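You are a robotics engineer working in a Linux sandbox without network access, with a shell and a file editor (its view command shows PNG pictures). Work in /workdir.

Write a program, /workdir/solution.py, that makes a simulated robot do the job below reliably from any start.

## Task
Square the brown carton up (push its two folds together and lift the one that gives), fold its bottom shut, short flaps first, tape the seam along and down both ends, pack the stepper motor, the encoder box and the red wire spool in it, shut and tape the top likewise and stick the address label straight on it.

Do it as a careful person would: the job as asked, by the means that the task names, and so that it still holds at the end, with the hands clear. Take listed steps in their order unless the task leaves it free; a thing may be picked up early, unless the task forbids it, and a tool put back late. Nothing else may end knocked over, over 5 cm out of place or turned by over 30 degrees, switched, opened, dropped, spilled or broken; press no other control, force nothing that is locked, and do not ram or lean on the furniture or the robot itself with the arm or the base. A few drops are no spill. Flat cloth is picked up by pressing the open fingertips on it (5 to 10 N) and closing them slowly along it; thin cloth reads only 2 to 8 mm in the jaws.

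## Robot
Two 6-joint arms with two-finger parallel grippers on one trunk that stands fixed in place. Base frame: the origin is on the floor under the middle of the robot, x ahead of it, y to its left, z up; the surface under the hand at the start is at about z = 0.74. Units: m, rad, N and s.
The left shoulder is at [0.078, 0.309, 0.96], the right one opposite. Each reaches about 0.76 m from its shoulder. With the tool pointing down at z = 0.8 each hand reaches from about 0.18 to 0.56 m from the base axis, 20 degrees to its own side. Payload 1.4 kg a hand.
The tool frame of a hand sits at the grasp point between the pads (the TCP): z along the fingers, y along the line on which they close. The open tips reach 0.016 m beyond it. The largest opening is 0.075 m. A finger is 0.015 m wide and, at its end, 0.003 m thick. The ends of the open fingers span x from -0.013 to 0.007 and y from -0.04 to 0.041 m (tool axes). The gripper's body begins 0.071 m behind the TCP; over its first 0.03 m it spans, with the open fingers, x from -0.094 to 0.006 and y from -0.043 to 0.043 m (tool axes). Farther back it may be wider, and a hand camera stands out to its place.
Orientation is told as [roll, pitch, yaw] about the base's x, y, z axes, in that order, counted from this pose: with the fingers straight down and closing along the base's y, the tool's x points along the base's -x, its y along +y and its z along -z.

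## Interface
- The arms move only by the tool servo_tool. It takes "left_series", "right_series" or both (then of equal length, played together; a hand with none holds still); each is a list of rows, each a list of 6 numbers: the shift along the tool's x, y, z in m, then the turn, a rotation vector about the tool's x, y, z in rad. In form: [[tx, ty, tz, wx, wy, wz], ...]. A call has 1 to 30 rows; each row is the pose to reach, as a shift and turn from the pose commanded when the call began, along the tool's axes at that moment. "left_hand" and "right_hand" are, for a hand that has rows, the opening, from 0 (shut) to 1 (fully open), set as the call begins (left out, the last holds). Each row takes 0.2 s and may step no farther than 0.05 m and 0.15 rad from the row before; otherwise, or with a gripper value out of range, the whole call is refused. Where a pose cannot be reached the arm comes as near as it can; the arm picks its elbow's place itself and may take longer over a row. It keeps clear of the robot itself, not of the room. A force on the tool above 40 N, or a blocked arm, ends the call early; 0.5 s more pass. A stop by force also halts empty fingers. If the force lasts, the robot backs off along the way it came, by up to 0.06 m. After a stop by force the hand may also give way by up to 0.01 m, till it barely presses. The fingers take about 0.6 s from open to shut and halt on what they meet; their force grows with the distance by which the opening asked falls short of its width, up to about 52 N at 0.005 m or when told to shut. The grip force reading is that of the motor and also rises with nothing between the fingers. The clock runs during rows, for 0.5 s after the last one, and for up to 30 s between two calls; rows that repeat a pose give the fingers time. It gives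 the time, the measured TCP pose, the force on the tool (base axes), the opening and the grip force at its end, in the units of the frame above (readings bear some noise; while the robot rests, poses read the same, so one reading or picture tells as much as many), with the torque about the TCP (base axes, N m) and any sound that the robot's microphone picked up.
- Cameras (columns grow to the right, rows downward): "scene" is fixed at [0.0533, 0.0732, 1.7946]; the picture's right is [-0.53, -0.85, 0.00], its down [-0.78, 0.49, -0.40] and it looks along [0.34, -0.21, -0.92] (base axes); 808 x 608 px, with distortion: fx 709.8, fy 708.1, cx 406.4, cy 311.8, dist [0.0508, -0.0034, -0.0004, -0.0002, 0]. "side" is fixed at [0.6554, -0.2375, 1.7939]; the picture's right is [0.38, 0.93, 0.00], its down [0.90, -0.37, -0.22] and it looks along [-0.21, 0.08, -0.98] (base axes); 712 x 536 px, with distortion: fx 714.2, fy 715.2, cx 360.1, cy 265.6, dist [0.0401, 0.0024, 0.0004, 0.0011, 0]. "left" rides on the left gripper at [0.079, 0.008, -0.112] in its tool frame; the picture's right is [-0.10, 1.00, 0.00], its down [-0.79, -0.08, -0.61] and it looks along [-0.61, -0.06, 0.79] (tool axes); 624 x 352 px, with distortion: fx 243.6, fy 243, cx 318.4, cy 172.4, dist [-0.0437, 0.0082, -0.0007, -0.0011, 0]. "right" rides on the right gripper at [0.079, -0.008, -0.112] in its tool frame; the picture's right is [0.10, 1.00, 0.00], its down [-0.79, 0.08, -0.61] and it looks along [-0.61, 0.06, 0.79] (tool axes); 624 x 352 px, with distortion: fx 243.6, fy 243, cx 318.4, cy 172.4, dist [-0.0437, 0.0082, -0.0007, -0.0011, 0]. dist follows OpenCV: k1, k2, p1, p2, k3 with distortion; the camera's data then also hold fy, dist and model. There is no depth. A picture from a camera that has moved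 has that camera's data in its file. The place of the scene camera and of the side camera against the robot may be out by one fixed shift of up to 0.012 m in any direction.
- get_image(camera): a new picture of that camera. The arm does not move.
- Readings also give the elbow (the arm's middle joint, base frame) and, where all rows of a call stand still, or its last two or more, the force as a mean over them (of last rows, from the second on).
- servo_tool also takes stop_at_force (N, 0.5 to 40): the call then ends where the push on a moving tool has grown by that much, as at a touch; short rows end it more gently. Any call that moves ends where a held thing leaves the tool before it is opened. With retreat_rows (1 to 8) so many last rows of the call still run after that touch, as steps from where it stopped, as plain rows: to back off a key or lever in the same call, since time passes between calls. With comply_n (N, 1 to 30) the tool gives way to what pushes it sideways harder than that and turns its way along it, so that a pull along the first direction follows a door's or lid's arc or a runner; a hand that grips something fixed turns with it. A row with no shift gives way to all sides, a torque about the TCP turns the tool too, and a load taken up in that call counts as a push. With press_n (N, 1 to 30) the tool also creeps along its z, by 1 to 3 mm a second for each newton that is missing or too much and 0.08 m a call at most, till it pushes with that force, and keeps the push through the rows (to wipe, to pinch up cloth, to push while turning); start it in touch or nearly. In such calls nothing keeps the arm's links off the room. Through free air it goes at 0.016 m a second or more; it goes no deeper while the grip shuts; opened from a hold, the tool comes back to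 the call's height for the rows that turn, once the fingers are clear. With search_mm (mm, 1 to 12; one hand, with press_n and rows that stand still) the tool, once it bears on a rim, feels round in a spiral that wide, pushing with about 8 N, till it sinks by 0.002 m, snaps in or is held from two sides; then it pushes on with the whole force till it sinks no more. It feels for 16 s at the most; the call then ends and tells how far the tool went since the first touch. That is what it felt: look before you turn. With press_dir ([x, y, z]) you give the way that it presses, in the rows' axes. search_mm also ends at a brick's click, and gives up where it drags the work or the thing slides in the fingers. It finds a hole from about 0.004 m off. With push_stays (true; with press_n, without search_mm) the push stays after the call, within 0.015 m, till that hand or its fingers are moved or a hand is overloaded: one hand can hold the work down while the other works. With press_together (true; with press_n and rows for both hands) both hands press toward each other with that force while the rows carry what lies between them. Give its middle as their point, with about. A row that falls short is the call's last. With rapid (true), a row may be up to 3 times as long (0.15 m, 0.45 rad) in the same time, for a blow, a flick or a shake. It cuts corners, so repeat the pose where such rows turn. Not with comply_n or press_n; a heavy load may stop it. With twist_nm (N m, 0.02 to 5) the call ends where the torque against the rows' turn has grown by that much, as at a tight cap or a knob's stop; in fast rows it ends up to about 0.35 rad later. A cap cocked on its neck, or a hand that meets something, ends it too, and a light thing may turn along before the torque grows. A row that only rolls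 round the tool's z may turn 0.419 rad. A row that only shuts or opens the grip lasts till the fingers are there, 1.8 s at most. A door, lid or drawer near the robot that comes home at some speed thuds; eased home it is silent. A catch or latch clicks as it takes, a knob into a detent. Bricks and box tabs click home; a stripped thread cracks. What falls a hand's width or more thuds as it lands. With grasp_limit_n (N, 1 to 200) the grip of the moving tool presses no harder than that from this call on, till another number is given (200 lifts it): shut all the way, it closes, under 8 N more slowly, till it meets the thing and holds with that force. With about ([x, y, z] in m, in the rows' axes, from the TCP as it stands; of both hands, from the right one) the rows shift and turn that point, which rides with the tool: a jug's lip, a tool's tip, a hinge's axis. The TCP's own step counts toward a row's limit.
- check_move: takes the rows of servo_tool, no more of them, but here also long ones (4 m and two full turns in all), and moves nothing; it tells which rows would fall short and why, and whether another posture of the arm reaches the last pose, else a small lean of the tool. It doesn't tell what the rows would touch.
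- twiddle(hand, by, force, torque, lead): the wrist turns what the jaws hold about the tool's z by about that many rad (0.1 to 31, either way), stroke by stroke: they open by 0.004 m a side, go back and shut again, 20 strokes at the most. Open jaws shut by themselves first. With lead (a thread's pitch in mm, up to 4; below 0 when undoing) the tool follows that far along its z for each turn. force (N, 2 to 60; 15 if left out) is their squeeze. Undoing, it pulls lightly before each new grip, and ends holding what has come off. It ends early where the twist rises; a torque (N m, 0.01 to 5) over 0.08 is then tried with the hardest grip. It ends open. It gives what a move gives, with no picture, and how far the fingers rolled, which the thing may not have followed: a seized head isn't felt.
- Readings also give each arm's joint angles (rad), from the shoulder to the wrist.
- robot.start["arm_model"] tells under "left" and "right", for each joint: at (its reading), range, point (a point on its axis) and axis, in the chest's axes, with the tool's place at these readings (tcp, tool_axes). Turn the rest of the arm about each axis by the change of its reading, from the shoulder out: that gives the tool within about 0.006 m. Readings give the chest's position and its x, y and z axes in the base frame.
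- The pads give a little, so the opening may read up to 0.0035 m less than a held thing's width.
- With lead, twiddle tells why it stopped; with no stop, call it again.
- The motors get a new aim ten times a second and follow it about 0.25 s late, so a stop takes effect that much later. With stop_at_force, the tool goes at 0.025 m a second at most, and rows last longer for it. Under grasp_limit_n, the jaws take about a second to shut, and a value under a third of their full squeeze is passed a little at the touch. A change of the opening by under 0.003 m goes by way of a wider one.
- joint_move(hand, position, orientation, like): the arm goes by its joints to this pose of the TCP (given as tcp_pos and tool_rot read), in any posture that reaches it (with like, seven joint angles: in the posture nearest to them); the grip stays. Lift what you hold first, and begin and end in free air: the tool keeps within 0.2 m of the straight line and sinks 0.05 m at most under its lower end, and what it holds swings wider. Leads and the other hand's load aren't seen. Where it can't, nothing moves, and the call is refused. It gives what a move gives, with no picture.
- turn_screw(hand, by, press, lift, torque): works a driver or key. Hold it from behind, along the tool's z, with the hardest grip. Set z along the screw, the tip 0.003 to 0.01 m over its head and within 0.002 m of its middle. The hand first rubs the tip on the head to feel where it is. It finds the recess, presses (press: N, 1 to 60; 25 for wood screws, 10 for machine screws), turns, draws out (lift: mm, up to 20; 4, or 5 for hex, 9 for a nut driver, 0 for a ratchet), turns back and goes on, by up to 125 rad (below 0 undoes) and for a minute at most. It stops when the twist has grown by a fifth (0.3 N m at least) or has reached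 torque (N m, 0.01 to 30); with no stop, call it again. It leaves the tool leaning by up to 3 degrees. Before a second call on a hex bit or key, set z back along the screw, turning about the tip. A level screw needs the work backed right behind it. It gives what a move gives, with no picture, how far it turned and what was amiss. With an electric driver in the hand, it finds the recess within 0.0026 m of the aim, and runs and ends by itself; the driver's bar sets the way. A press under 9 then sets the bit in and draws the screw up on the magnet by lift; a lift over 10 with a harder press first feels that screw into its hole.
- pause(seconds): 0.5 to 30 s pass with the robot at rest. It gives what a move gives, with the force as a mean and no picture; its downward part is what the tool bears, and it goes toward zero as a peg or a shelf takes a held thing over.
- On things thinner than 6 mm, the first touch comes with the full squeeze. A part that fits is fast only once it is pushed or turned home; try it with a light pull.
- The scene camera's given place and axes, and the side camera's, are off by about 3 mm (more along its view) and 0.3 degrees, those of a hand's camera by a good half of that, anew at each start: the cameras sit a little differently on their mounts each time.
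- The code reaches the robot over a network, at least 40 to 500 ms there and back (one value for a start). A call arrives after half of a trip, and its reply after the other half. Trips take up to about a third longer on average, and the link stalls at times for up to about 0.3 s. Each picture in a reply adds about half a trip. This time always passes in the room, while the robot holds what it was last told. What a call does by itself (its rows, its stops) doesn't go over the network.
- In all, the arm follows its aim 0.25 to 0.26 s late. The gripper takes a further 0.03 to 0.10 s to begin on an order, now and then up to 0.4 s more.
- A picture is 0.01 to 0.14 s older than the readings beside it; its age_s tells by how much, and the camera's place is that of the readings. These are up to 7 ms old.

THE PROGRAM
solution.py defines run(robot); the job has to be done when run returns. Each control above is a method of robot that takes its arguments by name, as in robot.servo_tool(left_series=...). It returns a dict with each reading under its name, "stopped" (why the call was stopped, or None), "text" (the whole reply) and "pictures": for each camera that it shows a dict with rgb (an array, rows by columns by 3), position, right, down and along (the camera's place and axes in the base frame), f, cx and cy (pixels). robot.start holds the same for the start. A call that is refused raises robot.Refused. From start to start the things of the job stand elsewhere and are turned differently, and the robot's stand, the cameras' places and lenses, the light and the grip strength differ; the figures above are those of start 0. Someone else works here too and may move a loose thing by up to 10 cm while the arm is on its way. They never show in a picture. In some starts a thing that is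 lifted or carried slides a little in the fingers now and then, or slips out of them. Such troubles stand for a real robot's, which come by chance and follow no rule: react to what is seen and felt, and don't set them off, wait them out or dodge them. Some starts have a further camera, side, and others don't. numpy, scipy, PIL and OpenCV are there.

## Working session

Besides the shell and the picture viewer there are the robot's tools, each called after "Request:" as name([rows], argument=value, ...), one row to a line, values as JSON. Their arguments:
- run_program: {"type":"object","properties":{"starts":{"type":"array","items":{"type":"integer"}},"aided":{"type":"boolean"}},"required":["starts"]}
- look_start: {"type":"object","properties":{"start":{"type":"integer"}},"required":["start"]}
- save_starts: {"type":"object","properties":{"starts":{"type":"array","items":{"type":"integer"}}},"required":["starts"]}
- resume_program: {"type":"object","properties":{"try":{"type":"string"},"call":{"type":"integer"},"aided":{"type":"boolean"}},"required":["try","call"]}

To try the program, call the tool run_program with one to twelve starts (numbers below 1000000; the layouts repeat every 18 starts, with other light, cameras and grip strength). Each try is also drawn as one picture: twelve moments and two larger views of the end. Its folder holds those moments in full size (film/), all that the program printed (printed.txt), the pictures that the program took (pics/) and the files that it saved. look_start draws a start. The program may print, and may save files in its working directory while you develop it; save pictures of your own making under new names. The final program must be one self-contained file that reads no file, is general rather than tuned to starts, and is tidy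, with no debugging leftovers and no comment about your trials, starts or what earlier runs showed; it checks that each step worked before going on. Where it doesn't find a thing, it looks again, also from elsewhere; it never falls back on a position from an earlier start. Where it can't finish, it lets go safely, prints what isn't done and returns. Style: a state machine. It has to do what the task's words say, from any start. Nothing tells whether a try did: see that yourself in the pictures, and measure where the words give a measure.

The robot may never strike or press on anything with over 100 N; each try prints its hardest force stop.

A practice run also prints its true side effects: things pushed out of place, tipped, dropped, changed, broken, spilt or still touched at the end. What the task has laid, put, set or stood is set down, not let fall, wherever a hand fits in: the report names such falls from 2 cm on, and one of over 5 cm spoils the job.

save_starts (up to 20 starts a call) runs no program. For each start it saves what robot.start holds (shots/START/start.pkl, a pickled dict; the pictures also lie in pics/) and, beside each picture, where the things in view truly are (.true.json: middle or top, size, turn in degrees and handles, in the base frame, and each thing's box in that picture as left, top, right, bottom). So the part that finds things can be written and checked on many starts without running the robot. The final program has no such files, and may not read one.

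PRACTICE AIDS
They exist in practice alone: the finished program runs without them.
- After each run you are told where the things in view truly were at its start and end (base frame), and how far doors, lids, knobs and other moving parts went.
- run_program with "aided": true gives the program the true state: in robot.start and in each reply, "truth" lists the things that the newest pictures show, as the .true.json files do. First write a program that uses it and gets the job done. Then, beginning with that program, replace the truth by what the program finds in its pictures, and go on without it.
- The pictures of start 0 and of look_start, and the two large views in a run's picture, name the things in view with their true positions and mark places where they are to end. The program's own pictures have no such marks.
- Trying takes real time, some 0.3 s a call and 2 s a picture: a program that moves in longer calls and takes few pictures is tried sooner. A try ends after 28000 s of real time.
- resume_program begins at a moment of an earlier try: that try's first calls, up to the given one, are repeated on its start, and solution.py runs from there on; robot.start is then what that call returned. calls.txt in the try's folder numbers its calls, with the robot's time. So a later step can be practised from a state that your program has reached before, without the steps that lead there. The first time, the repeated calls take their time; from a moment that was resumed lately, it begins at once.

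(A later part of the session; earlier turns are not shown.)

```bash
cd /workdir && sed -n 470,1008p src/job.py | head -c 29500
```

```text
    def both_to(self, goals, openings):
        """Both hands to their poses, first the one whose goal is freer of the other arm."""
        def room(side):
            q = self.bot.arm[side].solve(goals[side])[0]
            return self.limb(side).clearance(q[None], self.obstacles(side)[-1:]).min()
        order = sorted(SIDES, key=room, reverse=True)
        if room(order[0]) < 0.02:
            self.park(order[1])
        for side in order:
            self.travel(side, goals[side], openings[side])

    def backstop(self, F, reach, tilt):
        """The left fingertips, lying this far to the left of F and pointing at it."""
        tip = apply(F, [reach + .003 * math.cos(tilt), 0, .003 * math.sin(tilt)])
        return self.best('left', tip, [tilted(heading(-F[:3, 0]) + rad(turn), tilt, rad(roll)) for turn in (0, 12, 24, 36) for roll in (-90, 90)])

    def touch_table(self, poses):
        """Lowers the hands until their tips rest on the table; gives the poses at the heights felt."""
        bot = self.bot
        bot.settle({s: shifted(T, 0, 0, 0.025) for s, T in poses.items()})
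        bot.move({s: shifted(bot.aim(s), 0, 0, -0.036) for s in poses}, 0.03, rest=1)
        rise = {s: tip_of(bot.pose(s))[2] - tip_of(T)[2] for s, T in poses.items()}
        if max(rise.values()) > 0.011:
            raise Trouble('a hand has come down on something')
        return {s: shifted(T, 0, 0, rise[s]) for s, T in poses.items()}

    def raise_fold(self):
        """Pushes the two folds together and lifts the right one, till the carton stands open."""
        bot, F = self.bot, on_table(*self.places[FLAT])
        along, half, attempt = F[:3, 0], LONG + SHORT, self.visits['raise_fold'] - 1
        # The carton gives most easily when the left fingertip's edge meets the crease itself.
        tilts = ((35, 0), (28, -4), (42, 3))[attempt % 3]
        poses = {'left': self.backstop(F, half + 0.014, rad(tilts[0])),
                 'right': self.best('right', apply(F, [-half - 0.017, 0, 0]), [tilted(heading(along), rad(tilts[1]), rad(r)) for r in (90, -90)])}
        self.both_to({s: shifted(poses[s], 0, 0, 0.025) for s in SIDES}, dict.fromkeys(SIDES, 0.0))
        poses = self.touch_table(poses)
        self.note('down')
        poses['right'] = shifted(poses['right'], 0, 0, 0.002)
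        bot.move({'right': poses['right']}, 0.06)
        bot.settle({'right': poses['right']})
        bot.move({'right': shifted(bot.aim('right'), 0.052 * along)}, 0.05, rest=1)
        self.note('touch', *[tip_of(bot.pose(s)) - tip_of(poses[s]) for s in SIDES])
        poses = {s: shifted(T, along * ((tip_of(bot.pose(s)) - tip_of(T)) @ along)) for s, T in poses.items()}

        def push(angle, force, lift=1.0):
            a, sink = rad(angle), np.interp(angle, (20, 90), (0, 0.025))
            fold = shifted(poses['right'], 2 * SHORT * (1 - math.cos(a)) * along + (2 * SHORT - sink) * math.sin(a) * EZ)
            return {'left': bot.arm['left'].loaded(poses['left'], -force * along - 5 * EZ), 'right': bot.arm['right'].loaded(fold, force * along + lift * EZ)}

        def span():
            return norm(tip_of(bot.pose('left')) - tip_of(bot.pose('right')))
        self.both([push(0, 4, 0), push(0, 10, 0)], 0.05)
        flat = span()
        self.note('push', flat)
        if abs(flat - 2 * half) > 0.02:
            raise Trouble('the fingertips have missed the folds')
        for args in ((10, 10), (12, 15), (14, 20), (25, 14), (40, 10)):
            bot.move(push(*args), 0.06)
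            self.note('push', *args, span())
        opened = span() < flat - 0.012
        self.both([push(a, f) for a, f in (((55, 4), (70, 3), (90, 2), (80, 0)) if opened else ((20, 6), (3, 3), (3, 0)))], 0.08)
        self.note('raised')
        self.both([{'left': poses['left'], 'right': push(45 * opened, 0)['right']},
                   {'left': shifted(poses['left'], 0.02 * along + 0.05 * EZ), 'right': shifted(push(30 * opened, 0)['right'], 0.05 * EZ - 0.015 * along)}], 0.1)
        self.note('free')
        if not opened:
            return 'align'
        self.carton = Carton(LYING, False, np.r_[apply(F, [SHORT + 0.008, 0, 0])[:2], heading(along), np.zeros(5)]).leaning(rad(-64))
        del self.places[FLAT]
        return 'square_up'

    def both(self, steps, speed, **options):
        self.bot.move({side: [step[side] for step in steps] for side in steps[0]}, speed, **options)

    def square_up(self):
        """Folds the walls on past square, so that they spring back to square."""
        bot = self.bot
        self.examine([self.carton.leaning(rad(shear)) for shear in (-82, -64, -42, -10)], shear=0.2, folds=0.02)
        angle = 90 + deg(self.carton.numbers[3])
        if angle > 78 - 6 * self.visits['square_up']:
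            return 'stand_up'
        F = on_table(*self.carton.leaning(0).numbers[:3])
        if angle < 13:
            self.places[FLAT], self.carton = self.carton.leaning(-math.pi / 2).numbers[:3], None
            return 'align'
        along, stop, lean, fork = F[:3, 0], self.backstop(F, LONG + 0.012, rad(54)), rad(23), 0.064

        def corner(degrees, tilt, right=0.0, up=0.0):
            """The open right hand astride the upper right edge: one finger pushes that on, the other bears on the upper wall."""
            a = rad(degrees)
            edge = V(-LONG - BOARD - 2 * SHORT * math.cos(a) - right, 0, 2 * BOARD + 2 * SHORT * math.sin(a) + up)
            outer = edge + fork * math.sin(lean) * V(1 / math.tan(max(a, math.pi / 2 - lean)), 0, -1)
            R = Rz(heading(along) - math.pi / 2) @ Rx(lean) @ tilted(0, rad(tilt))
            return tip_at(apply(F, outer + fork / 2 * V(math.cos(lean), 0, math.sin(lean))), R)

        def press(degrees, push, down, right=0.0):
            return bot.arm['right'].loaded(corner(degrees, tilt, right), push * along - down * EZ)
        tilt = max((15, 25, 35), key=lambda t: min(self.limb('right').rate([corner(a, t) for a in (angle, 90, 115)], TRUNK)[1].min(), 0.9))
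        self.both_to({'left': shifted(stop, 0, 0, 0.025), 'right': corner(angle, tilt, 0.02, 0.05)}, {'left': 0.0, 'right': fork})
        stop = self.touch_table({'left': stop})['left']
        bot.move({'right': [corner(angle, tilt, 0.016, 0.004), corner(angle, tilt)]}, 0.1)
        F = shifted(F, 0.01 * along)
        bot.move({'right': [press(a, 2, np.interp(a, (45, 90), (0, 4))) for a in np.linspace(angle, 92, 7)]}, 0.08, rest=1)
        self.note('bear', (bot.pose('right') - corner(92, tilt))[:3, 3])
        if bot.pose('right')[2, 3] < corner(92, tilt)[2, 3] - 0.007:
            raise Trouble('the carton has slipped from under the hand')
        bot.move({'left': stop})
        bot.move({'right': [press(100, 2, 6), press(107, 1, 10)]}, 0.08, rest=1)
        self.note('bear', (bot.pose('right') - corner(107, tilt))[:3, 3])
        bot.move({'left': [shifted(stop, 0.03 * along + 0.015 * EZ), shifted(stop, 0.08 * along + 0.08 * EZ)]}, 0.15)
        self.travel('left', tip_at(tip_of(stop) + 0.13 * along + 0.17 * EZ, tilted(rad(-40), rad(45))))
        # From here on it is enough to press down: the lower wall slides away to the right.
        bot.move({'right': [press(118, 0, 10, 0.02), press(137, 0, 10, 0.065)]}, 0.06, rest=2)
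        self.note('bear', (bot.pose('right') - corner(135, tilt, 0.06))[:3, 3])
        bot.move({'right': [press(130, 0, 3, 0.055), press(115, 0, 3, 0.03), press(100, 0, 2, 0.005), corner(88, tilt), corner(86, tilt, 0.015, 0.06)]}, 0.08)
        self.note('free')
        self.carton = self.carton.changed(place=[*F[:2, 3], heading(along)], shear=0)
        return 'square_up'

    def end_grasp(self, side, path, offset, spins):
        """The poses in which a hand's closed tips best bear on its end of the carton along the path, and their mark."""
        out, askew = OUT[side] * EX, Rz(heading(path[4][:3, 0]))
        slants = [(rad(slant), V(0, math.cos(a), math.sin(a))) for slant in (15, 25, 35, 45) for a in np.radians(range(0, 360, 15))]
        Rs = np.array([axes_zy(d * math.sin(s) - out * math.cos(s), np.cross(out, d)) @ Rz(rad(roll)) for s, d in slants for roll in range(0, 360, 20)])
        ways = np.array([tip_at(apply(T, (LONG + BOARD + 0.004) * out + offset), askew @ Rs @ Rz(-OUT[side] * spin)) for T, spin in zip(path, spins)])
        limb, boxes = self.limb(side, 0), self.obstacles(None, [CARTON])
        q, mark = limb.rate(ways[0], boxes + self.carton.boxes())
        for poses in [shifted(ways[k], 0.035 * path[k][:3, :3] @ out) for k in (0, -1)] + list(ways[1:]):
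            ok = mark > -0.3
            mark[ok] = np.minimum(mark[ok], limb.rate(poses[ok], boxes, False)[1])
        best = np.argmax(np.minimum(mark, 0.7) - Rs[:, :, 2] @ out - 0.02 * ((q - self.bot.angles(side)) ** 2).sum(1))
        return ways[:, best], mark[best]

    def carry(self, stance, place):
        """Takes the carton by its ends between both hands and brings it to this stance and place.

        To tip it over, they take it on the near side, so that its weight turns it, and they spin along.
        As long as no flap holds it square, they bear somewhat askew, so that their squeeze squares it."""
        bot, start, shear, shares = self.bot, self.carton, self.carton.numbers[3], np.r_[np.linspace(0, 1, 9), 1]
        steps = [start._replace(stance=start.stance + t * (stance - start.stance)).changed(place=start.numbers[:3] + t * (place - start.numbers[:3]), shear=0)
                 for t in shares]
        tipped = stance != start.stance
        offset = tipped * (V(0, -0.002, 0.03) if start.stance == LYING else V(0, -0.032, 0.008))
        askew = start.slack() * math.copysign(0.008 + 0.02 * abs(shear), rad(6) - shear)
        path = [shifted(step.pose(), 0, 0, 0.027 * (tipped and 0 < k < 9)) for k, step in enumerate(steps)]
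        ways, marks = zip(*(self.end_grasp(side, path, offset + OUT[side] * askew * EY, (stance - start.stance) * shares) for side in SIDES))
        self.note('carry', *['%s %.2f' % (describe(w[0]), m) for w, m in zip(ways, marks)])
        if min(marks) < -0.1:
            raise Trouble('the hands have no room to take the carton')

        def hold(k, off, force=0.0, shift=0.0):
            line = unit(tip_of(ways[0][k]) - tip_of(ways[1][k]))
            return {s: bot.arm[s].loaded(shifted(way[k], off * OUT[s] * path[k][:3, 0] + shift), force * (0.1 * tipped * EZ - OUT[s] * line))
                    for s, way in zip(SIDES, ways)}
        clear = 0.028 + 0.04 * abs(shear)
        self.both_to(hold(0, clear), dict.fromkeys(SIDES, 0.0))
        bot.settle(hold(0, clear))
        self.both([hold(0, 0), hold(0, -0.003, 5)], 0.04)
        self.note('squeezed')
        self.both([hold(k, -0.003, 5) for k in range(1, 9)], 0.12)
        lack = np.mean([(way[8] - bot.pose(s))[:3, 3] for s, way in zip(SIDES, ways)], 0)
        self.note('carried', lack)
        shift = lack.clip(-0.015, 0.015) - 0.005 * tipped * EZ
        self.both([hold(-1, -0.003, 5, shift), hold(-1, 0, 0, shift), hold(-1, 0.03, 0, shift)], 0.05)
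        self.carton = steps[-1]
        self.note('released')

    def bring(self, yaw):
        """Slides the standing carton to the work spot and squares it, unless it stands so; tells whether it had to."""
        spot = self.work_spot(yaw)
        astray = (abs(self.carton.numbers[:4] - [*spot, 0]) > [0.02, 0.03, rad(6), rad(6 if self.carton.slack() else 90)]).any()
        if astray:
            self.carry(STANDING, spot)
        return astray

    def stand_up(self):
        """Turns the carton so that its open end is up."""
        if self.doubts:
            self.examine(self.doubts, shear=0.1)
            if self.carton.sealed:
                self.carton = self.carton.turned(self.stance_seen())
            self.doubts = []
        if self.carton.stance == STANDING:
            return 'flare' if self.carton.sealed else 'fold_short'
        self.doubts = [self.carton] + [self.carton._replace(stance=stance).changed(place=self.work_spot()) for stance in (LYING, STANDING)]
        self.carry(self.carton.stance + math.pi / 2, self.work_spot())
        return 'stand_up'

    def on_short_flap(self, side, face, folds, tilts):
        """A hand's closed tips on the outer (1) or inner (-1) face of the short flap on its side, at these folds."""
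        bearing = heading(-self.carton.hinge(END[side], 0)[:3, 0])
        strokes = [[tip_at(apply(self.carton.hinge(END[side], rad(fold)), [0.005 * face, 0, 0.058 - 0.003 * face]), tilted(bearing + OUT[side] * rad(turn), rad(tilt)))
                    for fold, tilt in zip(folds, tilts)] for turn in (15, 5, 25, -5, 35)]
        marks = [min(self.limb(side, 0).rate([shifted(way[0], 0, 0, 0.05 * (face < 0))] + way, TRUNK)[1].min(), 0.7) for way in strokes]
        self.note(side, describe(strokes[np.argmax(marks)][0]), max(marks))
        return strokes[np.argmax(marks)]

    def fold_short(self):
        """Folds both short flaps far down into the carton, so that they stay well inclined."""
        bot = self.bot
        self.examine()
        if self.bring(90):
            return 'fold_short'
        self.carton = self.carton.changed(shear=0)
        folds = np.linspace(*((-75, 140) if self.carton.sealed else (-35, 160)), 9)
        ways = {s: self.on_short_flap(s, 1, folds, np.interp(folds, (0, 90, 135), (60, 44, 29))) for s in SIDES}
        self.both_to({s: ways[s][0] for s in SIDES}, dict.fromkeys(SIDES, 0.0))
        bot.settle({s: ways[s][0] for s in SIDES})
        bot.move({s: ways[s][1:] for s in SIDES}, 0.1, rest=2)
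        self.note('short')
        bot.move({s: ways[s][-3:3:-1] + [shifted(ways[s][np.argmin(abs(folds))], 0, 0, 0.03)] for s in SIDES}, 0.13)
        folded = self.carton = self.carton.changed(folds=np.radians([70, 0, 70, 0]))
        self.examine()
        if (abs(self.carton.numbers - folded.numbers)[:4] < [0.025, 0.025, rad(12), rad(8)]).all():
            return 'fold_long'
        self.carton = self.carton.changed(folds=0)
        return 'fold_short'

    def on_lid(self, x, y, z, force=0.0, tilt=46, turn=10):
        """The left fingertips over the carton's rim, pressing down with this force."""
        S = self.carton.rim()
        return self.bot.arm['left'].loaded(tip_at(apply(S, [x, y, z]), S[:3, :3] @ tilted(math.pi + rad(turn), rad(tilt))), -force * EZ)

    def fold_long(self):
        """Pins the short flaps down, folds the near flap over them and then the far one."""
        bot = self.bot
        self.examine(self.flaps_may_be((70, 0, 70, 0), (83, 0, 87, 42), AJAR))
        if min(self.carton.numbers[5::2]) > rad(42):
            return 'turn'
        if self.bring(89):
            return 'fold_long'
        S = self.carton.rim()

        def pin(side, roll, opening, y, force=0.0, out=0.0, up=0.0):
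            """A finger's edge across the rim at one end; rolled, the other finger closes on the near flap."""
            R = S[:3, :3] @ tilted(math.pi * (side == 'left') + OUT[side] * rad(8), rad(62), -OUT[side] * rad(roll))
            edge = V(0.007, OUT[side] * (opening / 2 + 0.005), -0.009)
            return bot.arm[side].loaded(frame(apply(S, [OUT[side] * (LONG + 0.003 + out), y, up]) - R @ edge, R), -force * EZ, edge)

        def pins(**where):
            return {'left': pin('left', 0, 0, -0.035, **where), 'right': pin('right', 15, OPEN, 0.03, **where)}
        self.note('pins', *[describe(T) + '%.2f' % bot.arm[s].solve(T)[1] for s, T in pins().items()], describe(pin('right', 90, .04, .02)) + '%.2f' % bot.arm['right'].solve(pin('right', 90, .04, .02, 12))[1], bot.arm['left'].solve(self.on_lid(.02, .025, .006, 13))[1])
        self.both_to(pins(out=0.05, up=0.035), {'left': 0.0, 'right': OPEN})
        self.both([pins(up=0.025), pins(), pins(force=12)], 0.08, rest=1)
        self.note('pinned')
        for roll, opening, y in ((45, OPEN, .03), (70, .065, .025), (85, .05, .02), (90, .04, .02)):
            bot.move({'right': pin('right', roll, opening, y, 12)}, 0.1, grips={'right': opening}, rest=1)
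        self.note('claw')
        bot.move({'left': [pins()['left'], pins(out=0.01, up=0.07)['left'], self.on_lid(.06, .02, .07), self.on_lid(.02, .025, .05)]}, 0.15)
        bot.move({'left': [self.on_lid(.02, .025, .028), self.on_lid(.02, .025, .028, 6)]}, 0.1, rest=1)
        self.note('left on')
        bot.move({'right': pin('right', 90, .065, .02, 2)}, 0.1, grips={'right': .065}, rest=1)
        bot.move({'right': [pin('right', 90, .065, .02, out=out, up=up) for out, up in ((0.008, 0.012), (0.03, 0.028), (0.08, 0.045))]}, 0.06)
        self.note('out')
        bot.move({'left': [self.on_lid(.02, .025, .006, 6), self.on_lid(.02, .025, .006, 11)]}, 0.1, rest=1)
        self.note('flat')
        self.carton = self.carton.changed(folds=np.radians([90, 0, 90, 90]))
        return 'fold_far'

    def fold_far(self):
        """The right fingers reach over the far flap's edge and draw it down, while the left ones hold the near flap."""
        bot, angles, stations = self.bot, (0, 20, 40, 60, 80, 90), []
        self.examine(sides=['right'])
        if self.carton.numbers[7] < rad(78) or abs(apply(inv(self.carton.rim()), tip_of(bot.pose('left')))[1] - 0.03) > 0.03:
            raise Trouble('the near flap is not held flat')
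        Rs = Rz(self.carton.numbers[2]) @ orientations(range(-110, -49, 10), (50, 55, 60), (-20, 0, 20))
        for a in angles:
            H = self.carton.hinge(FAR_SIDE, rad(a))
            dip = np.minimum(np.arctan2(-Rs[:, :, 2] @ H[:3, 2], Rs[:, :, 2] @ H[:3, 0]) % (2 * math.pi), math.pi / 2)
            tips = np.stack([.007 * np.sin(dip) + .022 * np.cos(dip), 0 * dip - .045, FLAP + .007 * np.cos(dip) - .022 * np.sin(dip)], -1)
            stations.append((tip_at(apply(H, tips), Rs), self.obstacles('right', [CARTON]) + self.carton.changed(folds=np.radians([90, a, 90, 90])).boxes()))
        way, mark = self.limb('right', 0).chain(stations)
        self.note('far', describe(way[0]), describe(way[-1]), mark)
        self.travel('right', shifted(way[0], 0, 0, 0.03), 0.0)
        bot.move({'right': [way[0]] + [bot.arm['right'].loaded(T, force * (T[:3, 0] if a < 70 else -EZ), (0, 0, -0.005))
                                       for T, a, force in zip(way, angles, (7, 7, 6, 6, 7, 10))]}, 0.07, rest=1)
        self.note('far flat')
        bot.move({'left': [self.on_lid(.02, .025, .006), self.on_lid(.04, .04, .08)]}, 0.1)
        bot.move({'right': way[:2:-1] + [shifted(way[3], 0, 0, 0.04)]}, 0.12)
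        self.note('free')
        self.carton = self.carton.changed(folds=np.radians(AJAR))
        return 'turn'

    def turn(self):
        """Turns the carton so that the tape gun can be led along its seam."""
        self.examine(self.flaps_may_be(90, AJAR))
        return 'turn' if self.bring(86 + 100 * self.work_spot()[0]) else 'take_gun'

    def at_gun(self, poses):
        """The number of the first of these poses that the right hand can come down to."""
        marks = np.min([self.limb('right', OPEN).rate(shifted(np.array(poses), 0, 0, z), TRUNK)[1] for z in (0, 0.06)], 0)
        self.note('gun ()', marks.max(), np.argmax(np.minimum(marks, 0.3) - 0.004 * np.arange(len(marks))))
        return np.argmax(np.minimum(marks, 0.3) - 0.004 * np.arange(len(marks)))

    def take_gun(self):
        """The hand comes at the handle as nearly square as it can reach; the gun turns to suit it as the jaws shut."""
        self.sight(GUN, ['right'], (0.27, 0.3))
        T = on_table(*self.places[GUN]) @ GUN_GRASP
        poses = [frame(T[:3, 3], Rz(rad(turn)) @ T[:3, :3]) for turn in sorted(range(-24, 27, 2), key=abs)]
        self.take('right', GUN, poses[self.at_gun(poses)], GUN_GRASP)
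        return 'tape'

    def tape(self):
        """Rolls tape up the right end, along the seam and down the left end, and cuts it; the left hand holds the carton."""
        bot, grasp, self.laid_whole = self.bot, self.bot.holding['right'].grasp, False
        end, low = LONG + RIDE, -0.048
        # What the touches show of the roller's reading, and what the aim has to add for the friction in the arm.
        zero, trim = np.zeros(3), np.zeros(3)

        def aim(x, z, lean, fx=0, fz=0):
            T = gun_at(S, V(x, 0, z) + zero + trim, lean) @ grasp
            return bot.arm['right'].loaded(T, np.array([GUN_WEIGHT * EZ, S[:3, :3] @ V(fx, 0, fz)]), apply(inv(grasp), [GUN_CENTRE, ROLLER]))

        def roll(free, *points, speed=0.05, rest=0):
            """Through these points; along the free axes the roller is then steered back to its way."""
            bot.move({'right': [aim(*point) for point in points]}, speed, rest=rest)
            place = apply(inv(S) @ bot.pose('right') @ inv(grasp), ROLLER) - zero
            trim[:] = np.clip(trim + 0.5 * (V(points[-1][0], 0, points[-1][1]) - place), -0.025, 0.025) * [axis in free for axis in 'xyz']
            self.roller_note(S, place, points[-1])
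            return place
        self.examine([self.carton], ['left'])
        S = self.carton.rim()
        self.travel('right', aim(-end - 0.05, low + 0.01, 86), speed=0.16)
        roll('yz', (-end - 0.03, low, 86), speed=0.08)
        self.travel('left', self.on_lid(.01, 0, .08, turn=0), OPEN)
        bot.move({'left': [self.on_lid(.01, 0, .035, turn=0), self.on_lid(.01, 0, .012, 8, turn=0)]}, 0.1)
        bot.move({'left': self.on_lid(.01, 0, .008, 14, turn=0)}, 0.1, grips={'left': 0.045}, rest=1)
        self.note('held')
        if abs(apply(inv(S), tip_of(bot.pose('left')))[2]) > 0.02:
            raise Trouble('the flaps do not lie flat')
        bot.listen()
        zero[0] = roll('yz', (-end + 0.005, low, 86), (-end + 0.005, low, 86, 5), rest=2)[0] + end
        roll('yz', (-end, -0.03, 86, 5))
        first = bot.listen().replace('snap', '')
        roll('yz', (-end, -0.012, 86, 5))
        # Pressed against the edge, the roller would leap far over it and break the tape; so it steps over it.
        roll('xy', (-end, -0.003, 86, 5), (-end, 0, 86), (-end, RIDE + 0.012, 86))
        first += bot.listen()
        roll('xy', (-0.103, RIDE + 0.012, 85))
        roll('xy', (-0.103, RIDE, 84), (-0.103, RIDE, 84, 0, -7), rest=1)
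        zero[2] = roll('xy', (-0.07, RIDE, 80, 0, -10))[2] - RIDE
        hold = self.beside_seam(S, grasp)
        bot.move({'left': [self.on_lid(.01, 0, .01, turn=0), self.on_lid(.05, -.02, .03, turn=0)]}, 0.15)
        bot.swing({'left': [bot.arm['left'].solve(shifted(hold, 0, 0, 0.02))[0]]}, grips={'left': 0.0})
        bot.move({'left': [hold, bot.arm['left'].loaded(hold, -14 * EZ)]}, 0.1)
        self.note('beside')
        for x, lean in ((-0.02, 75), (0.02, 66), (0.06, 55), (0.09, 46)):
            roll('xy', (x, RIDE, lean, 0, -9))
        roll('xy', (0.1, RIDE, 42, 0, -4))
        for step in range(8):
            z = roll('xy', (0.108 + 0.004 * step, RIDE - 0.002 * step, 36, 0, -2.5), speed=0.04)[2]
            if z < 0:
                break
        trim[0] = 0
        along = bot.listen()
        for z in (min(z, -0.012), -0.03):
            roll('yz', (end, z, 28, -6), speed=0.04)
        last = bot.listen()
        for z in (-0.04, low):
            roll('yz', (end, z, 28, -6), speed=0.04)
        last += bot.listen().replace('snap', '')
        for lean in (42, 52, 62, 72, 82):
            roll('yz', (end, low + 0.003, lean, -3), speed=0.08)
            if 'snap' in bot.listen():
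                break
        # The tape rips as it comes off the roll, every few centimetres, and snaps where it parts.
        self.laid_whole = 'rip' in first and along.count('rip') > 4 and 'rip' in last and 'snap' not in first + along + last
        self.note('taped', [(part.count('rip'), part.count('snap')) for part in (first, along, last)], lean)
        roll('', (0.17, -0.045, 50), (0.17, 0.08, 60), (-0.1, 0.08, 80), (-0.2, 0.06, 80), speed=0.15)
        bot.move({'left': [hold, shifted(hold, 0, 0, 0.04)]})
        return 'return_gun'

    def beside_seam(self, S, grasp):
        """A pose of the left fingertips on the far flap that leaves the gun and its arm their way."""
        way = [gun_at(S, V(x, 0, z), lean) @ grasp for x, z, lean in (
            (-.06, RIDE, 80), (.02, RIDE, 66), (.1, RIDE, 44), (.125, 0, 40), (.125, -.055, 40), (.135, -.05, 70))]
        postures = self.bot.arm['right'].solve(np.array(way))[0]
        boxes = [self.limb('right').body(q) for q in postures] + self.obstacles(None, [CARTON]) + self.carton.changed(folds=math.pi / 2).boxes()
        Rs = orientations(range(-150, -40, 10), range(40, 76, 7), range(-120, 121, 15))
        limb, poses = self.limb('left', 0), np.concatenate([tip_at(apply(S, [x, -.059, .0045]), Rs) for x in (.06, .085)])
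        q, mark = limb.rate(poses, boxes)
        # The robot keeps its arms well apart by itself, and would cut the stroke short for that.
        apart = limb.clearance(q, [Limb(self.bot.arm['right']).body(posture) for posture in postures]).min(1)
        best = np.argmax(np.minimum(mark, 0.6) + 20 * np.minimum(apart, 0.095) - 0.02 * ((q - self.bot.angles('left')) ** 2).sum(1))
        self.note('beside', describe(poses[best]), mark[best], apart[best], self.bot.arm['right'].solve(np.array(way))[1].min())
        return poses[best]

    def return_gun(self):
        self.lay_gun()
        return 'check_seam'

    def check_seam(self):
        self.examine([self.carton.changed(folds=np.radians(folds)) for folds in (90, AJAR, (90, 90, 90, 52))])
        if min(self.carton.numbers[5::2]) < rad(78):
            return 'turn'
        self.carton = self.carton.changed(folds=math.pi / 2)
        if not (self.seam_taped() and self.laid_whole):
            if self.visits['tape'] < 4:
                return 'turn'
            print('Not done: the tape may still have a gap.')
        self.visits.clear()
        if self.carton.sealed:
            return 'take_label'
        self.carton = Carton(UPENDED, True, np.r_[self.carton.numbers[:3], np.zeros(5)])
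        return 'stand_up'

    def lay_gun(self):
        goals = [on_table(*self.gun_home + [0, 0, rad(turn)]) for turn in sorted(range(-24, 27, 2), key=abs)]
        self.put('right', goals[self.at_gun([goal @ self.bot.holding['right'].grasp for goal in goals])])

    def flare(self):
        """Bends the short flaps outward, so that a hand has room to reach in."""
        bot = self.bot
        self.examine()
        if self.bring(90):
            return 'flare'
        folds = 40, 10, -20, -45, -70, -90
        ways = {s: self.on_short_flap(s, -1, folds, (32, 32, 32, 32, 28, 24)) for s in SIDES}
        self.both_to({s: shifted(ways[s][0], 0, 0, 0.05) for s in SIDES}, dict.fromkeys(SIDES, 0.0))
        forces = (0, 0), (0, 0), (1.5, 0), (2, 2), (1, 4), (0, 4.5)
        bot.move({s: [bot.arm[s].loaded(T, out * OUT[s] * self.carton.pose()[:3, 0] - down * EZ) for T, (out, down) in zip(ways[s], forces)]
                  for s in SIDES}, 0.1, rest=2)
        self.note('flared')
        bot.move({s: ways[s][-2:1:-1] + [shifted(ways[s][1], 0, 0, 0.045)] for s in SIDES}, 0.13)
        self.carton = self.carton.changed(folds=np.radians(FLARED))
        self.examine(folds=0.25)
        return 'pack' if max(self.carton.numbers[4::2]) < rad(-22) else 'flare'

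    def pack(self):
        """Puts the next item in; one that lies badly for that is first set nearer."""
        waiting = [name for name in ITEMS if name not in self.packed]
        if not waiting:
            return 'fold_short'
        self.examine()
        if self.bring(90):
            return 'pack'
        name = waiting[0]
        if self.shift(name, self.slots(name), 0.7 - 0.35 * self.visits[name]):
            floor = self.carton.floor()
            self.packed[name] = inv(floor) @ on_table(*self.places.pop(name), floor[2, 3] - TABLE)
        else:
            self.visits[name] += 1
            self.set_aside(name)
        return 'pack'

    def take_label(self):
        """Pinches the end of the label that stands out of the feeder, and draws it off."""
        bot = self.bot
        if 'left' in bot.holding:
            return 'stick_label'
        self.park('right')
        self.sight(LABEL, ['left'], (0.2, 0.24))
        L = on_table(*self.places[LABEL])
        poses = np.array([frame([.046, 0, .075], tilted(math.pi + rad(turn), rad(tilt), rad(roll)))
                          for turn in (0, -12, 12, -24, 24, -36, 36) for tilt in (75, 70, 65) for roll in (90, -90)])
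        limb, boxes = self.limb('left', 0.03), self.obstacles(None, [LABEL])
        marks = np.min([limb.rate(shifted(L @ poses, back * L[:3, 0]), boxes, False)[1] for back in (0, 0.04)], 0)
        grasp = poses[np.argmax(np.minimum(marks, 0.6) - 0.006 * np.arange(len(poses)))]
        T = L @ grasp
        self.note('label', describe(T), describe(grasp), marks.max())
        self.travel('left', shifted(T, 0.04 * L[:3, 0]), 0.03)
        bot.settle({'left': shifted(T, 0.04 * L[:3, 0])})
        bot.move({'left': shifted(bot.aim('left'), -0.04 * L[:3, 0])}, 0.06)
        bot.settle({'left': T})
        bot.grip({'left': 0}, 5)
        self.note('pinched')
        bot.move({'left': [shifted(bot.aim('left'), back * L[:3, 0] + up * EZ) for back, up in ((0.01, 0.02), (0.03, 0.08))]}, 0.05)
        bot.holding['left'] = Held(LABEL, grasp)
        return 'stick_label'

    def stick_label(self):
        """Lays the label lengthwise beside the seam; the right fingertips pin it and dab it down."""
        bot, grasp = self.bot, self.bot.holding['left'].grasp
        S = self.carton.li
```

```bash
cd /workdir && cat src/bot.py src/plan.py src/carton.py
```

```text
FLAWS = 13


class Trouble(Exception):
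    """A step did not come off."""


class Bot:
    """Absolute, true poses on top of the relative servo_tool rows: readings and aims are corrected for the arms' flaws."""

    def __init__(self, robot):
        self.robot, self.now = robot, robot.start
        self.arm = {s: Arm(robot.start, s) for s in SIDES}
        self.flaws = {s: np.zeros(FLAWS) for s in SIDES}
        self.sent = {s: self.reading(s) for s in SIDES}
        self.heard, self.holding, self.adrift = '', {}, set()

    def reading(self, side):
        R = Rotation.from_euler('xyz', self.now[side + '_tool_rot']).as_matrix() @ R_DOWN
        return frame(self.now[side + '_tcp_pos'], R)

    def read_angles(self, side):
        return self.arm[side].angles(self.now[side + '_joint angles'])

    def offset(self, side, q):
        return self.arm[side].slips(q) @ self.flaws[side]

    def angles(self, side):
        q = self.read_angles(side)
        return q + self.offset(side, q)

    def pose(self, side):
        return self.arm[side].pose(self.angles(side))

    def aim(self, side):
        q = self.arm[side].solve(self.sent[side])[0]
        return self.arm[side].pose(q + self.offset(side, q))

    def lag(self, side):
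        return self.aim(side)[:3, 3] - self.pose(side)[:3, 3]

    def opening(self, side):
        return self.now[side + '_finger_gap']

    @staticmethod
    def fill(rows, legs, step, turn):
        """Adds to each hand's rows as many as the longest leg needs."""
        count = max(1, math.ceil(max(max(d / step, a / turn) for d, a in (gap(*leg) for leg in legs.values())) - 1e-6))
        for side, (A, B) in legs.items():
            rows[side] += [between(A, B, (i + 1) / count) for i in range(count)]

    def play(self, paths, jolts, grips=None, rest=0, **options):
        """Runs through the joint angles, one set a row; a hand whose path is shorter waits at its end.

        A touch on something hard can jolt a hand enough to stop it; so many times the move then goes gently on."""
        count, goals = max(map(len, paths.values())) + rest, {}
        for side, path in paths.items():
            q = true = np.array(path)[np.minimum(np.arange(count), len(path) - 1)]
            for _ in range(3):
                q = true - self.offset(side, q)
            goals[side] = self.arm[side].pose(self.arm[side].within(q))
        done, before, stopped = 0, dict(self.sent), None
        while done < count:
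            # A stop drops the aims of both hands, so a hand that was only holding still gets its aim back.
            goals.update({s: [before[s]] * count for s in SIDES if s not in goals and self.sent[s] is not before[s]})
            rows, passed = {s: [self.sent[s]] for s in goals}, []
            while len(passed) < 30 and done < count:
                self.fill(rows, {s: (rows[s][-1], goals[s][done]) for s in goals}, 0.008 if stopped and not passed else 0.048, 0.145)
                passed += [done] * (len(rows[side]) - len(passed) - 2) + [done + 1]
                done += 1
            stopped = self.send({s: poses[1:31] for s, poses in rows.items()}, grips or {}, options)
            if not stopped:
                done = passed[:30][-1]
                continue
            where = re.search(r'row (\d+) \((\w+) hand\): (the held thing left|the force on the tool)', stopped)
            jolts -= 1
            if not where or (jolts < 0 if 'force' in where[3] else where[2] in self.holding or jolts < -4):
                raise Trouble('a move ended early: %s' % stopped)
            done = ([0, 0] + passed)[int(where[1])]

    def send(self, rows, grips, options):
        """One call with these poses; tells why it ended early, if it did."""
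        args = dict(options)
        for side, poses in rows.items():
            steps = [inv(self.sent[side]) @ T for T in poses]
            args[side + '_series'] = [[float(x) for x in (*D[:3, 3], *rotvec(D[:3, :3]))] for D in steps]
            if side in grips:
                args[side + '_hand'] = float(np.clip(grips[side] / OPEN, 0, 1))
        try:
            self.now = self.robot.servo_tool(**args)
        except self.robot.Refused as why:
            raise Trouble('a move was refused: %s' % why)
        self.heard += ''.join(line for line in self.now['text'].split('\n') if line.startswith('heard'))
        stopped, short = self.now['stopped'], re.search(r'out of reach\D*(\d+)', self.now['text'])
        if stopped:
            self.sent, self.adrift = {s: self.reading(s) for s in SIDES}, set(SIDES)
        else:
            self.sent.update({s: poses[int(short[1]) - 1 if short else -1] for s, poses in rows.items()})
            self.adrift |= set(rows if short else ())
        return stopped or short and 'out of reach'

    def listen(self):
        """What was heard since this was last asked."""
        heard, self.heard = self.heard, ''
        return heard

    def retune(self, side):
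        """After a stop the aim is only roughly known; a move by the joints, in free air, sets it anew."""
        for T in (self.sent[side], self.reading(side)):
            if side in self.adrift:
                turn = Rotation.from_matrix(T[:3, :3] @ R_DOWN).as_euler('xyz')
                with suppress(self.robot.Refused):
                    self.now = self.robot.joint_move(hand=side, position=T[:3, 3].tolist(), orientation=turn.tolist(), like=self.now[side + '_joint angles'])
                    self.sent[side] = T
                    self.adrift.remove(side)

    def move(self, ways, speed=0.15, **options):
        """Straight lines through the way points; two hands pass theirs at the same time."""
        ways = {s: [w] if np.ndim(w) == 2 else list(w) for s, w in ways.items()}
        rows = {s: [self.aim(s)] for s in ways}
        for k in range(max(len(w) for w in ways.values())):
            self.fill(rows, {s: (rows[s][-1], w[min(k, len(w) - 1)]) for s, w in ways.items()}, 0.2 * speed, min(0.13, 0.9 * speed))
        self.play({s: self.arm[s].solve(np.array(r[1:]))[0] for s, r in rows.items()}, 2, **options)

    def swing(self, ways, speed=0.22, **options):
        """Evenly in the joints through the given sets of angles."""
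        paths = {}
        for side, stops in ways.items():
            arm = self.arm[side]
            stops = [arm.solve(self.aim(side))[0]] + list(stops)
            fine = np.concatenate([np.linspace(a, b, 2 + int(80 * np.abs(b - a).max()))[1:] for a, b in zip(stops, stops[1:])])
            last, paths[side] = self.aim(side), []
            for q, following in zip(fine, arm.pose(fine[1:])):
                d, a = gap(last, following)
                if d > 0.2 * speed or a > 0.135:
                    last = arm.pose(q)
                    paths[side].append(q)
            paths[side].append(fine[-1])
        self.play(paths, 0, **options)

    def grip(self, grips, rows=4, **options):
        self.move({s: self.aim(s) for s in grips}, grips=grips, rest=rows - 1, **options)

    def settle(self, goals, speed=0.1):
        """Takes up what the soft arms lack of these poses."""
        self.move({s: shifted(self.aim(s), T[:3, 3] - self.pose(s)[:3, 3]) for s, T in goals.items()}, speed)


# The hand as balls in the tool frame: x, y, z, radius, and the share of the opening by which the ball moves along y.
FINGER = [(-.004, .013, .003), (.004, .013, .003), (.003, -.002, .004), (-.016, -.002, .004), (0, -.022, .007),
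          (-.03, -.02, .006), (-.004, -.045, .011), (-.03, -.045, .011), (-.06, -.045, .008), (-.085, -.052, .008)]
HAND = np.array([(x, s * r, z, r, s / 2) for x, z, r in FINGER for s in (-1, 1)]
                + [(x, y, -.071, .014, 0) for x in (-.083, -.045, -.005) for y in (-.032, 0, .032)]
                + [(-.044, 0, z, .032, 0) for z in (-.1, -.135, -.166)]
                + [(x, 0, -.071 - .55 * x, .008, 0) for x in (.013, .027, .041, .055)] + [(.085, 0, -.117, .022, 0)])
LINK_RADII = V(.036, .036, .04, .035, .035, .035, .04)
NO_LOAD = np.zeros((0, 4))


def box(T, *half):
    return inv(T), V(*half)


# The trunk and its mast, with the room that the robot keeps round them by itself.
TRUNK = [box(frame([0, 0, .8]), .157, .44, .092), box(frame([-.02, 0, 1.3]), .07, .07, .6)]
TABLE_TOP = box(frame([.6, -.2, TABLE - .05]), .5, 1, .05)


def distances(points, boxes):
    """From each point to the nearest obstacle: a box, or a set of balls."""
    least = np.full(points.shape[:-1], 1.0)
    for where, size in boxes:
        if len(size) == 3:
            d = np.abs(apply(where, points)) - size
            least = np.minimum(least, np.linalg.norm(np.maximum(d, 0), axis=-1) + np.minimum(d.max(-1), 0))
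        else:
            least = np.minimum(least, (cdist(points.reshape(-1, 3), where) - size).min(1).reshape(least.shape))
    return least


def orientations(yaws, tilts, rolls):
    return np.array([tilted(rad(y), rad(t), rad(r)) for y in yaws for t in tilts for r in rolls])


ANY_WAY = orientations(range(-180, 180, 15), range(10, 81, 10), range(-180, 180, 20))


class Limb:
    """An arm with its hand at some opening and what that carries, as balls."""

    def __init__(self, arm, opening=0.0, load=NO_LOAD):
        self.arm = arm
        self.local = np.r_[HAND[:, :3] + np.outer(HAND[:, 4] * opening, EY), load[:, :3]]
        self.radii = np.r_[HAND[:, 3], load[:, 3], LINK_RADII]
        # The farther a ball lies from the fingertips, the more room it should keep.
        self.room = np.full(len(self.radii), 0.02)
        self.room[:len(HAND)] = np.clip(0.25 * np.hypot(HAND[:, 0], HAND[:, 2] - .016) - 0.002, 0.003, 0.02)
        self.tips = np.r_[HAND[:, 2] > -.01, np.ones(len(load)), 0 * LINK_RADII] > 0

    def balls(self, q):
        poses, (_, _, hinge, wrist) = self.arm.pose(q), self.arm.joints(q)
        hand = np.einsum('nij,mj->nmi', poses[:, :3, :3], self.local) + poses[:, None, :3, 3]
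        out = np.stack([np.cos(q[:, 0]), np.sin(q[:, 0]), 0 * q[:, 0]], -1)
        motor, fore = (out * np.sin(a)[:, None] + EZ * np.cos(a)[:, None] for a in (q[:, 1:4].sum(1) - math.pi / 2, q[:, 1] + q[:, 2]))
        links = [wrist + .03 * motor, wrist + .06 * motor] + [hinge - d * fore for d in (0, .06, .12, .18, .24)]
        return np.concatenate([hand, np.stack(links, 1)], 1)

    def body(self, q):
        """The arm in this posture as an obstacle."""
        return self.balls(q[None])[0], self.radii

    def clearance(self, q, boxes):
        return distances(self.balls(q), boxes) - self.radii

    def rate(self, poses, boxes, touching=True):
        """Joint angles and a mark for each pose: 1 is ample room in the joints and round the hand, 0 is none."""
        q, room = self.arm.solve(np.reshape(poses, (-1, 4, 4)))
        mark = np.minimum(room / 0.3, 1)
        ok = mark > -0.5
        if ok.any() and boxes:
            free = self.clearance(q[ok], boxes) / self.room
            mark[ok] = np.minimum(mark[ok], free[:, ~self.tips if touching else slice(None)].min(1))
        return q, mark

    def chain(self, stations, keep=250):
        """One pose from each station (poses, boxes), so that all are well marked and the joints move little."""
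        cost, chains, before = V(0), [[]], None
        for poses, boxes in stations:
            q, mark = self.rate(poses, boxes)
            own = 3 * (1 - mark) ** 2
            top = np.argsort(own, kind='stable')[:max(keep, np.sum(mark > 0.6))]
            total = cost[:, None] + (np.zeros(len(top)) if before is None else ((before[:, None] - q[top]) ** 2).sum(-1))
            chains = [chains[j] + [(poses[i], mark[i])] for i, j in zip(top, total.argmin(0))]
            cost, before = total.min(0) + own[top], q[top]
        chain = chains[int(cost.argmin())]
        return [T for T, _ in chain], min(m for _, m in chain)

    def route(self, start, goal, boxes):
        """Sets of joint angles that lead from start to goal well clear of the obstacles."""
        ends = np.minimum(self.clearance(np.array([start, goal]), boxes), 0.03)

        def cost(a, b):
            a, b = np.broadcast_arrays(a, b)
            q = a[..., None, :] + np.linspace(0, 1, 12)[:, None] * (b - a)[..., None, :]
            q = q.reshape(-1, 6)
            away = [np.linalg.norm((q - end) * [.5, .5, .4, .2, .2, .1], axis=1)[:, None] for end in (start, goal)]
            need = np.minimum(np.minimum(ends[0] + 0.15 * away[0], ends[1] + 0.15 * away[1]), 0.03)
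            lack = np.maximum(need - self.clearance(q, boxes), 0).max(1).reshape(a.shape[:-1] + (-1,)).max(-1)
            return np.linalg.norm((b - a) * [2, 2, 1.5, 1, 1, 1], axis=-1) + 1e4 * lack ** 2, lack

        def near(q):
            T = self.arm.pose(q)
            steps = [h * EZ - b * T[:3, 2] - r * level(q[0]) for h, b, r in (
                (.06, 0, 0), (.13, 0, 0), (.2, 0, .04), (0, .06, 0), (.06, .08, 0), (.06, 0, .08), (.13, 0, .1), (.25, .05, .1))]
            steps += [V(0, y, h) for y in (-.1, .1) for h in (.03, .14)]
            return np.r_[[q], self.arm.within(self.arm.solve(np.array([shifted(T, d) for d in steps]))[0])]
        if cost(start, goal)[1] < 0.004:
            return [goal]
        first, last = near(start), near(goal)
        for attempt in range(3):
            legs = cost(start, first[:, None]), cost(first[:, None], last), cost(last[None], goal)
            total, lack = sum(c for c, _ in legs), np.maximum(np.maximum(legs[0][1], legs[1][1]), legs[2][1])
            i, j = np.unravel_index(total.argmin(), total.shape)
            if lack[i, j] < 0.012 + 0.006 * attempt:
                return [first[i], last[j], goal]
            shake = np.random.default_rng(attempt).normal(0, 0.35, (2, 16, 6))
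            first, last = (np.r_[[q], self.arm.within(q + d)] for q, d in zip((first[i], last[j]), shake))
        raise Trouble('no free way for the arm')


STANDING, LYING, UPENDED = 0, -math.pi / 2, -math.pi
# The walls and their flaps, by number.
END, FAR_SIDE = {'left': 0, 'right': 2}, 1


class Carton(namedtuple('Carton', 'stance sealed numbers')):
    """The opened carton. Its x runs along its length and its z to the end that is worked on; the other end may be sealed.

    The stance is its turn about x; the numbers are x, y, yaw, shear and the folds of the four flaps at that end."""

    def changed(self, **values):
        numbers = self.numbers.copy()
        for name, value in values.items():
            numbers[{'place': slice(0, 3), 'shear': 3, 'folds': slice(4, 8)}[name]] = value
        return self._replace(numbers=numbers)

    def slack(self):
        """Whether nothing keeps it square yet."""
        return not self.sealed and self.numbers[4] < 0.5

    def leaning(self, shear):
        """The lying carton at another shear, with its lower wall where it is."""
        shift = SHORT * (math.sin(shear) - math.sin(self.numbers[3])) * level(self.numbers[2])
        return self.changed(place=self.numbers[:3] + shift, shear=shear)

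    def turned(self, stance):
        """The half sealed carton in another stance, filling the same room."""
        shift = FLAP / 2 * (math.sin(stance) - math.sin(self.stance)) * level(self.numbers[2] + math.pi / 2)
        return self._replace(stance=stance).changed(place=self.numbers[:3] + shift)

    def walls(self):
        """The middle of each wall's inner face, with x pointing out."""
        shear = self.numbers[3]
        across = SHORT * level(math.pi / 2 + shear)
        return [frame(LONG * EX, Rz(shear)), frame(-across, Rz(-math.pi / 2)), frame(-LONG * EX, Rz(math.pi + shear)), frame(across, Rz(math.pi / 2))]

    def panels(self):
        """Walls and flaps in the carton's own frame."""
        panels = []
        for k, wall in enumerate(self.walls()):
            width = LONG if k % 2 else SHORT
            panels.append((wall @ frame([BOARD / 2, 0, 0]), V(BOARD / 2, width, WALL / 2)))
            for end, fold in ((1, self.numbers[4 + k]), (-1, self.sealed * math.pi / 2)):
                hinge = wall @ frame([0, 0, end * WALL / 2], Ry(-end * fold))
                panels.append((hinge @ frame([BOARD / 2, 0, end * FLAP / 2]), V(BOARD / 2, width - .002, FLAP / 2)))
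        return panels

    def grounded(self, T):
        """The pose, raised or lowered until the carton rests on the table."""
        low = min((T @ P)[2, 3] - np.abs((T @ P)[2, :3]) @ half for P, half in self.panels())
        return shifted(T, 0, 0, TABLE - low)

    def pose(self):
        return self.grounded(on_table(*self.numbers[:3]) @ frame(R=Rx(self.stance)))

    def rim(self):
        return self.pose() @ frame([0, 0, WALL / 2])

    def lid(self):
        return self.rim() @ frame([0, 0, BOARD])

    def floor(self):
        return self.pose() @ frame([0, 0, BOARD - WALL / 2])

    def hinge(self, k, fold):
        """A flap's frame at its hinge: z runs up the flap and x out of its outer face."""
        return self.pose() @ self.walls()[k] @ frame([0, 0, WALL / 2], Ry(-fold))

    def boxes(self):
        T = self.pose()
        return [box(T @ P, *half) for P, half in self.panels()]

    def model(self, spread):
        return Model(lambda numbers: solids(self._replace(numbers=numbers).boxes()), like_card, self.numbers, spread)
```

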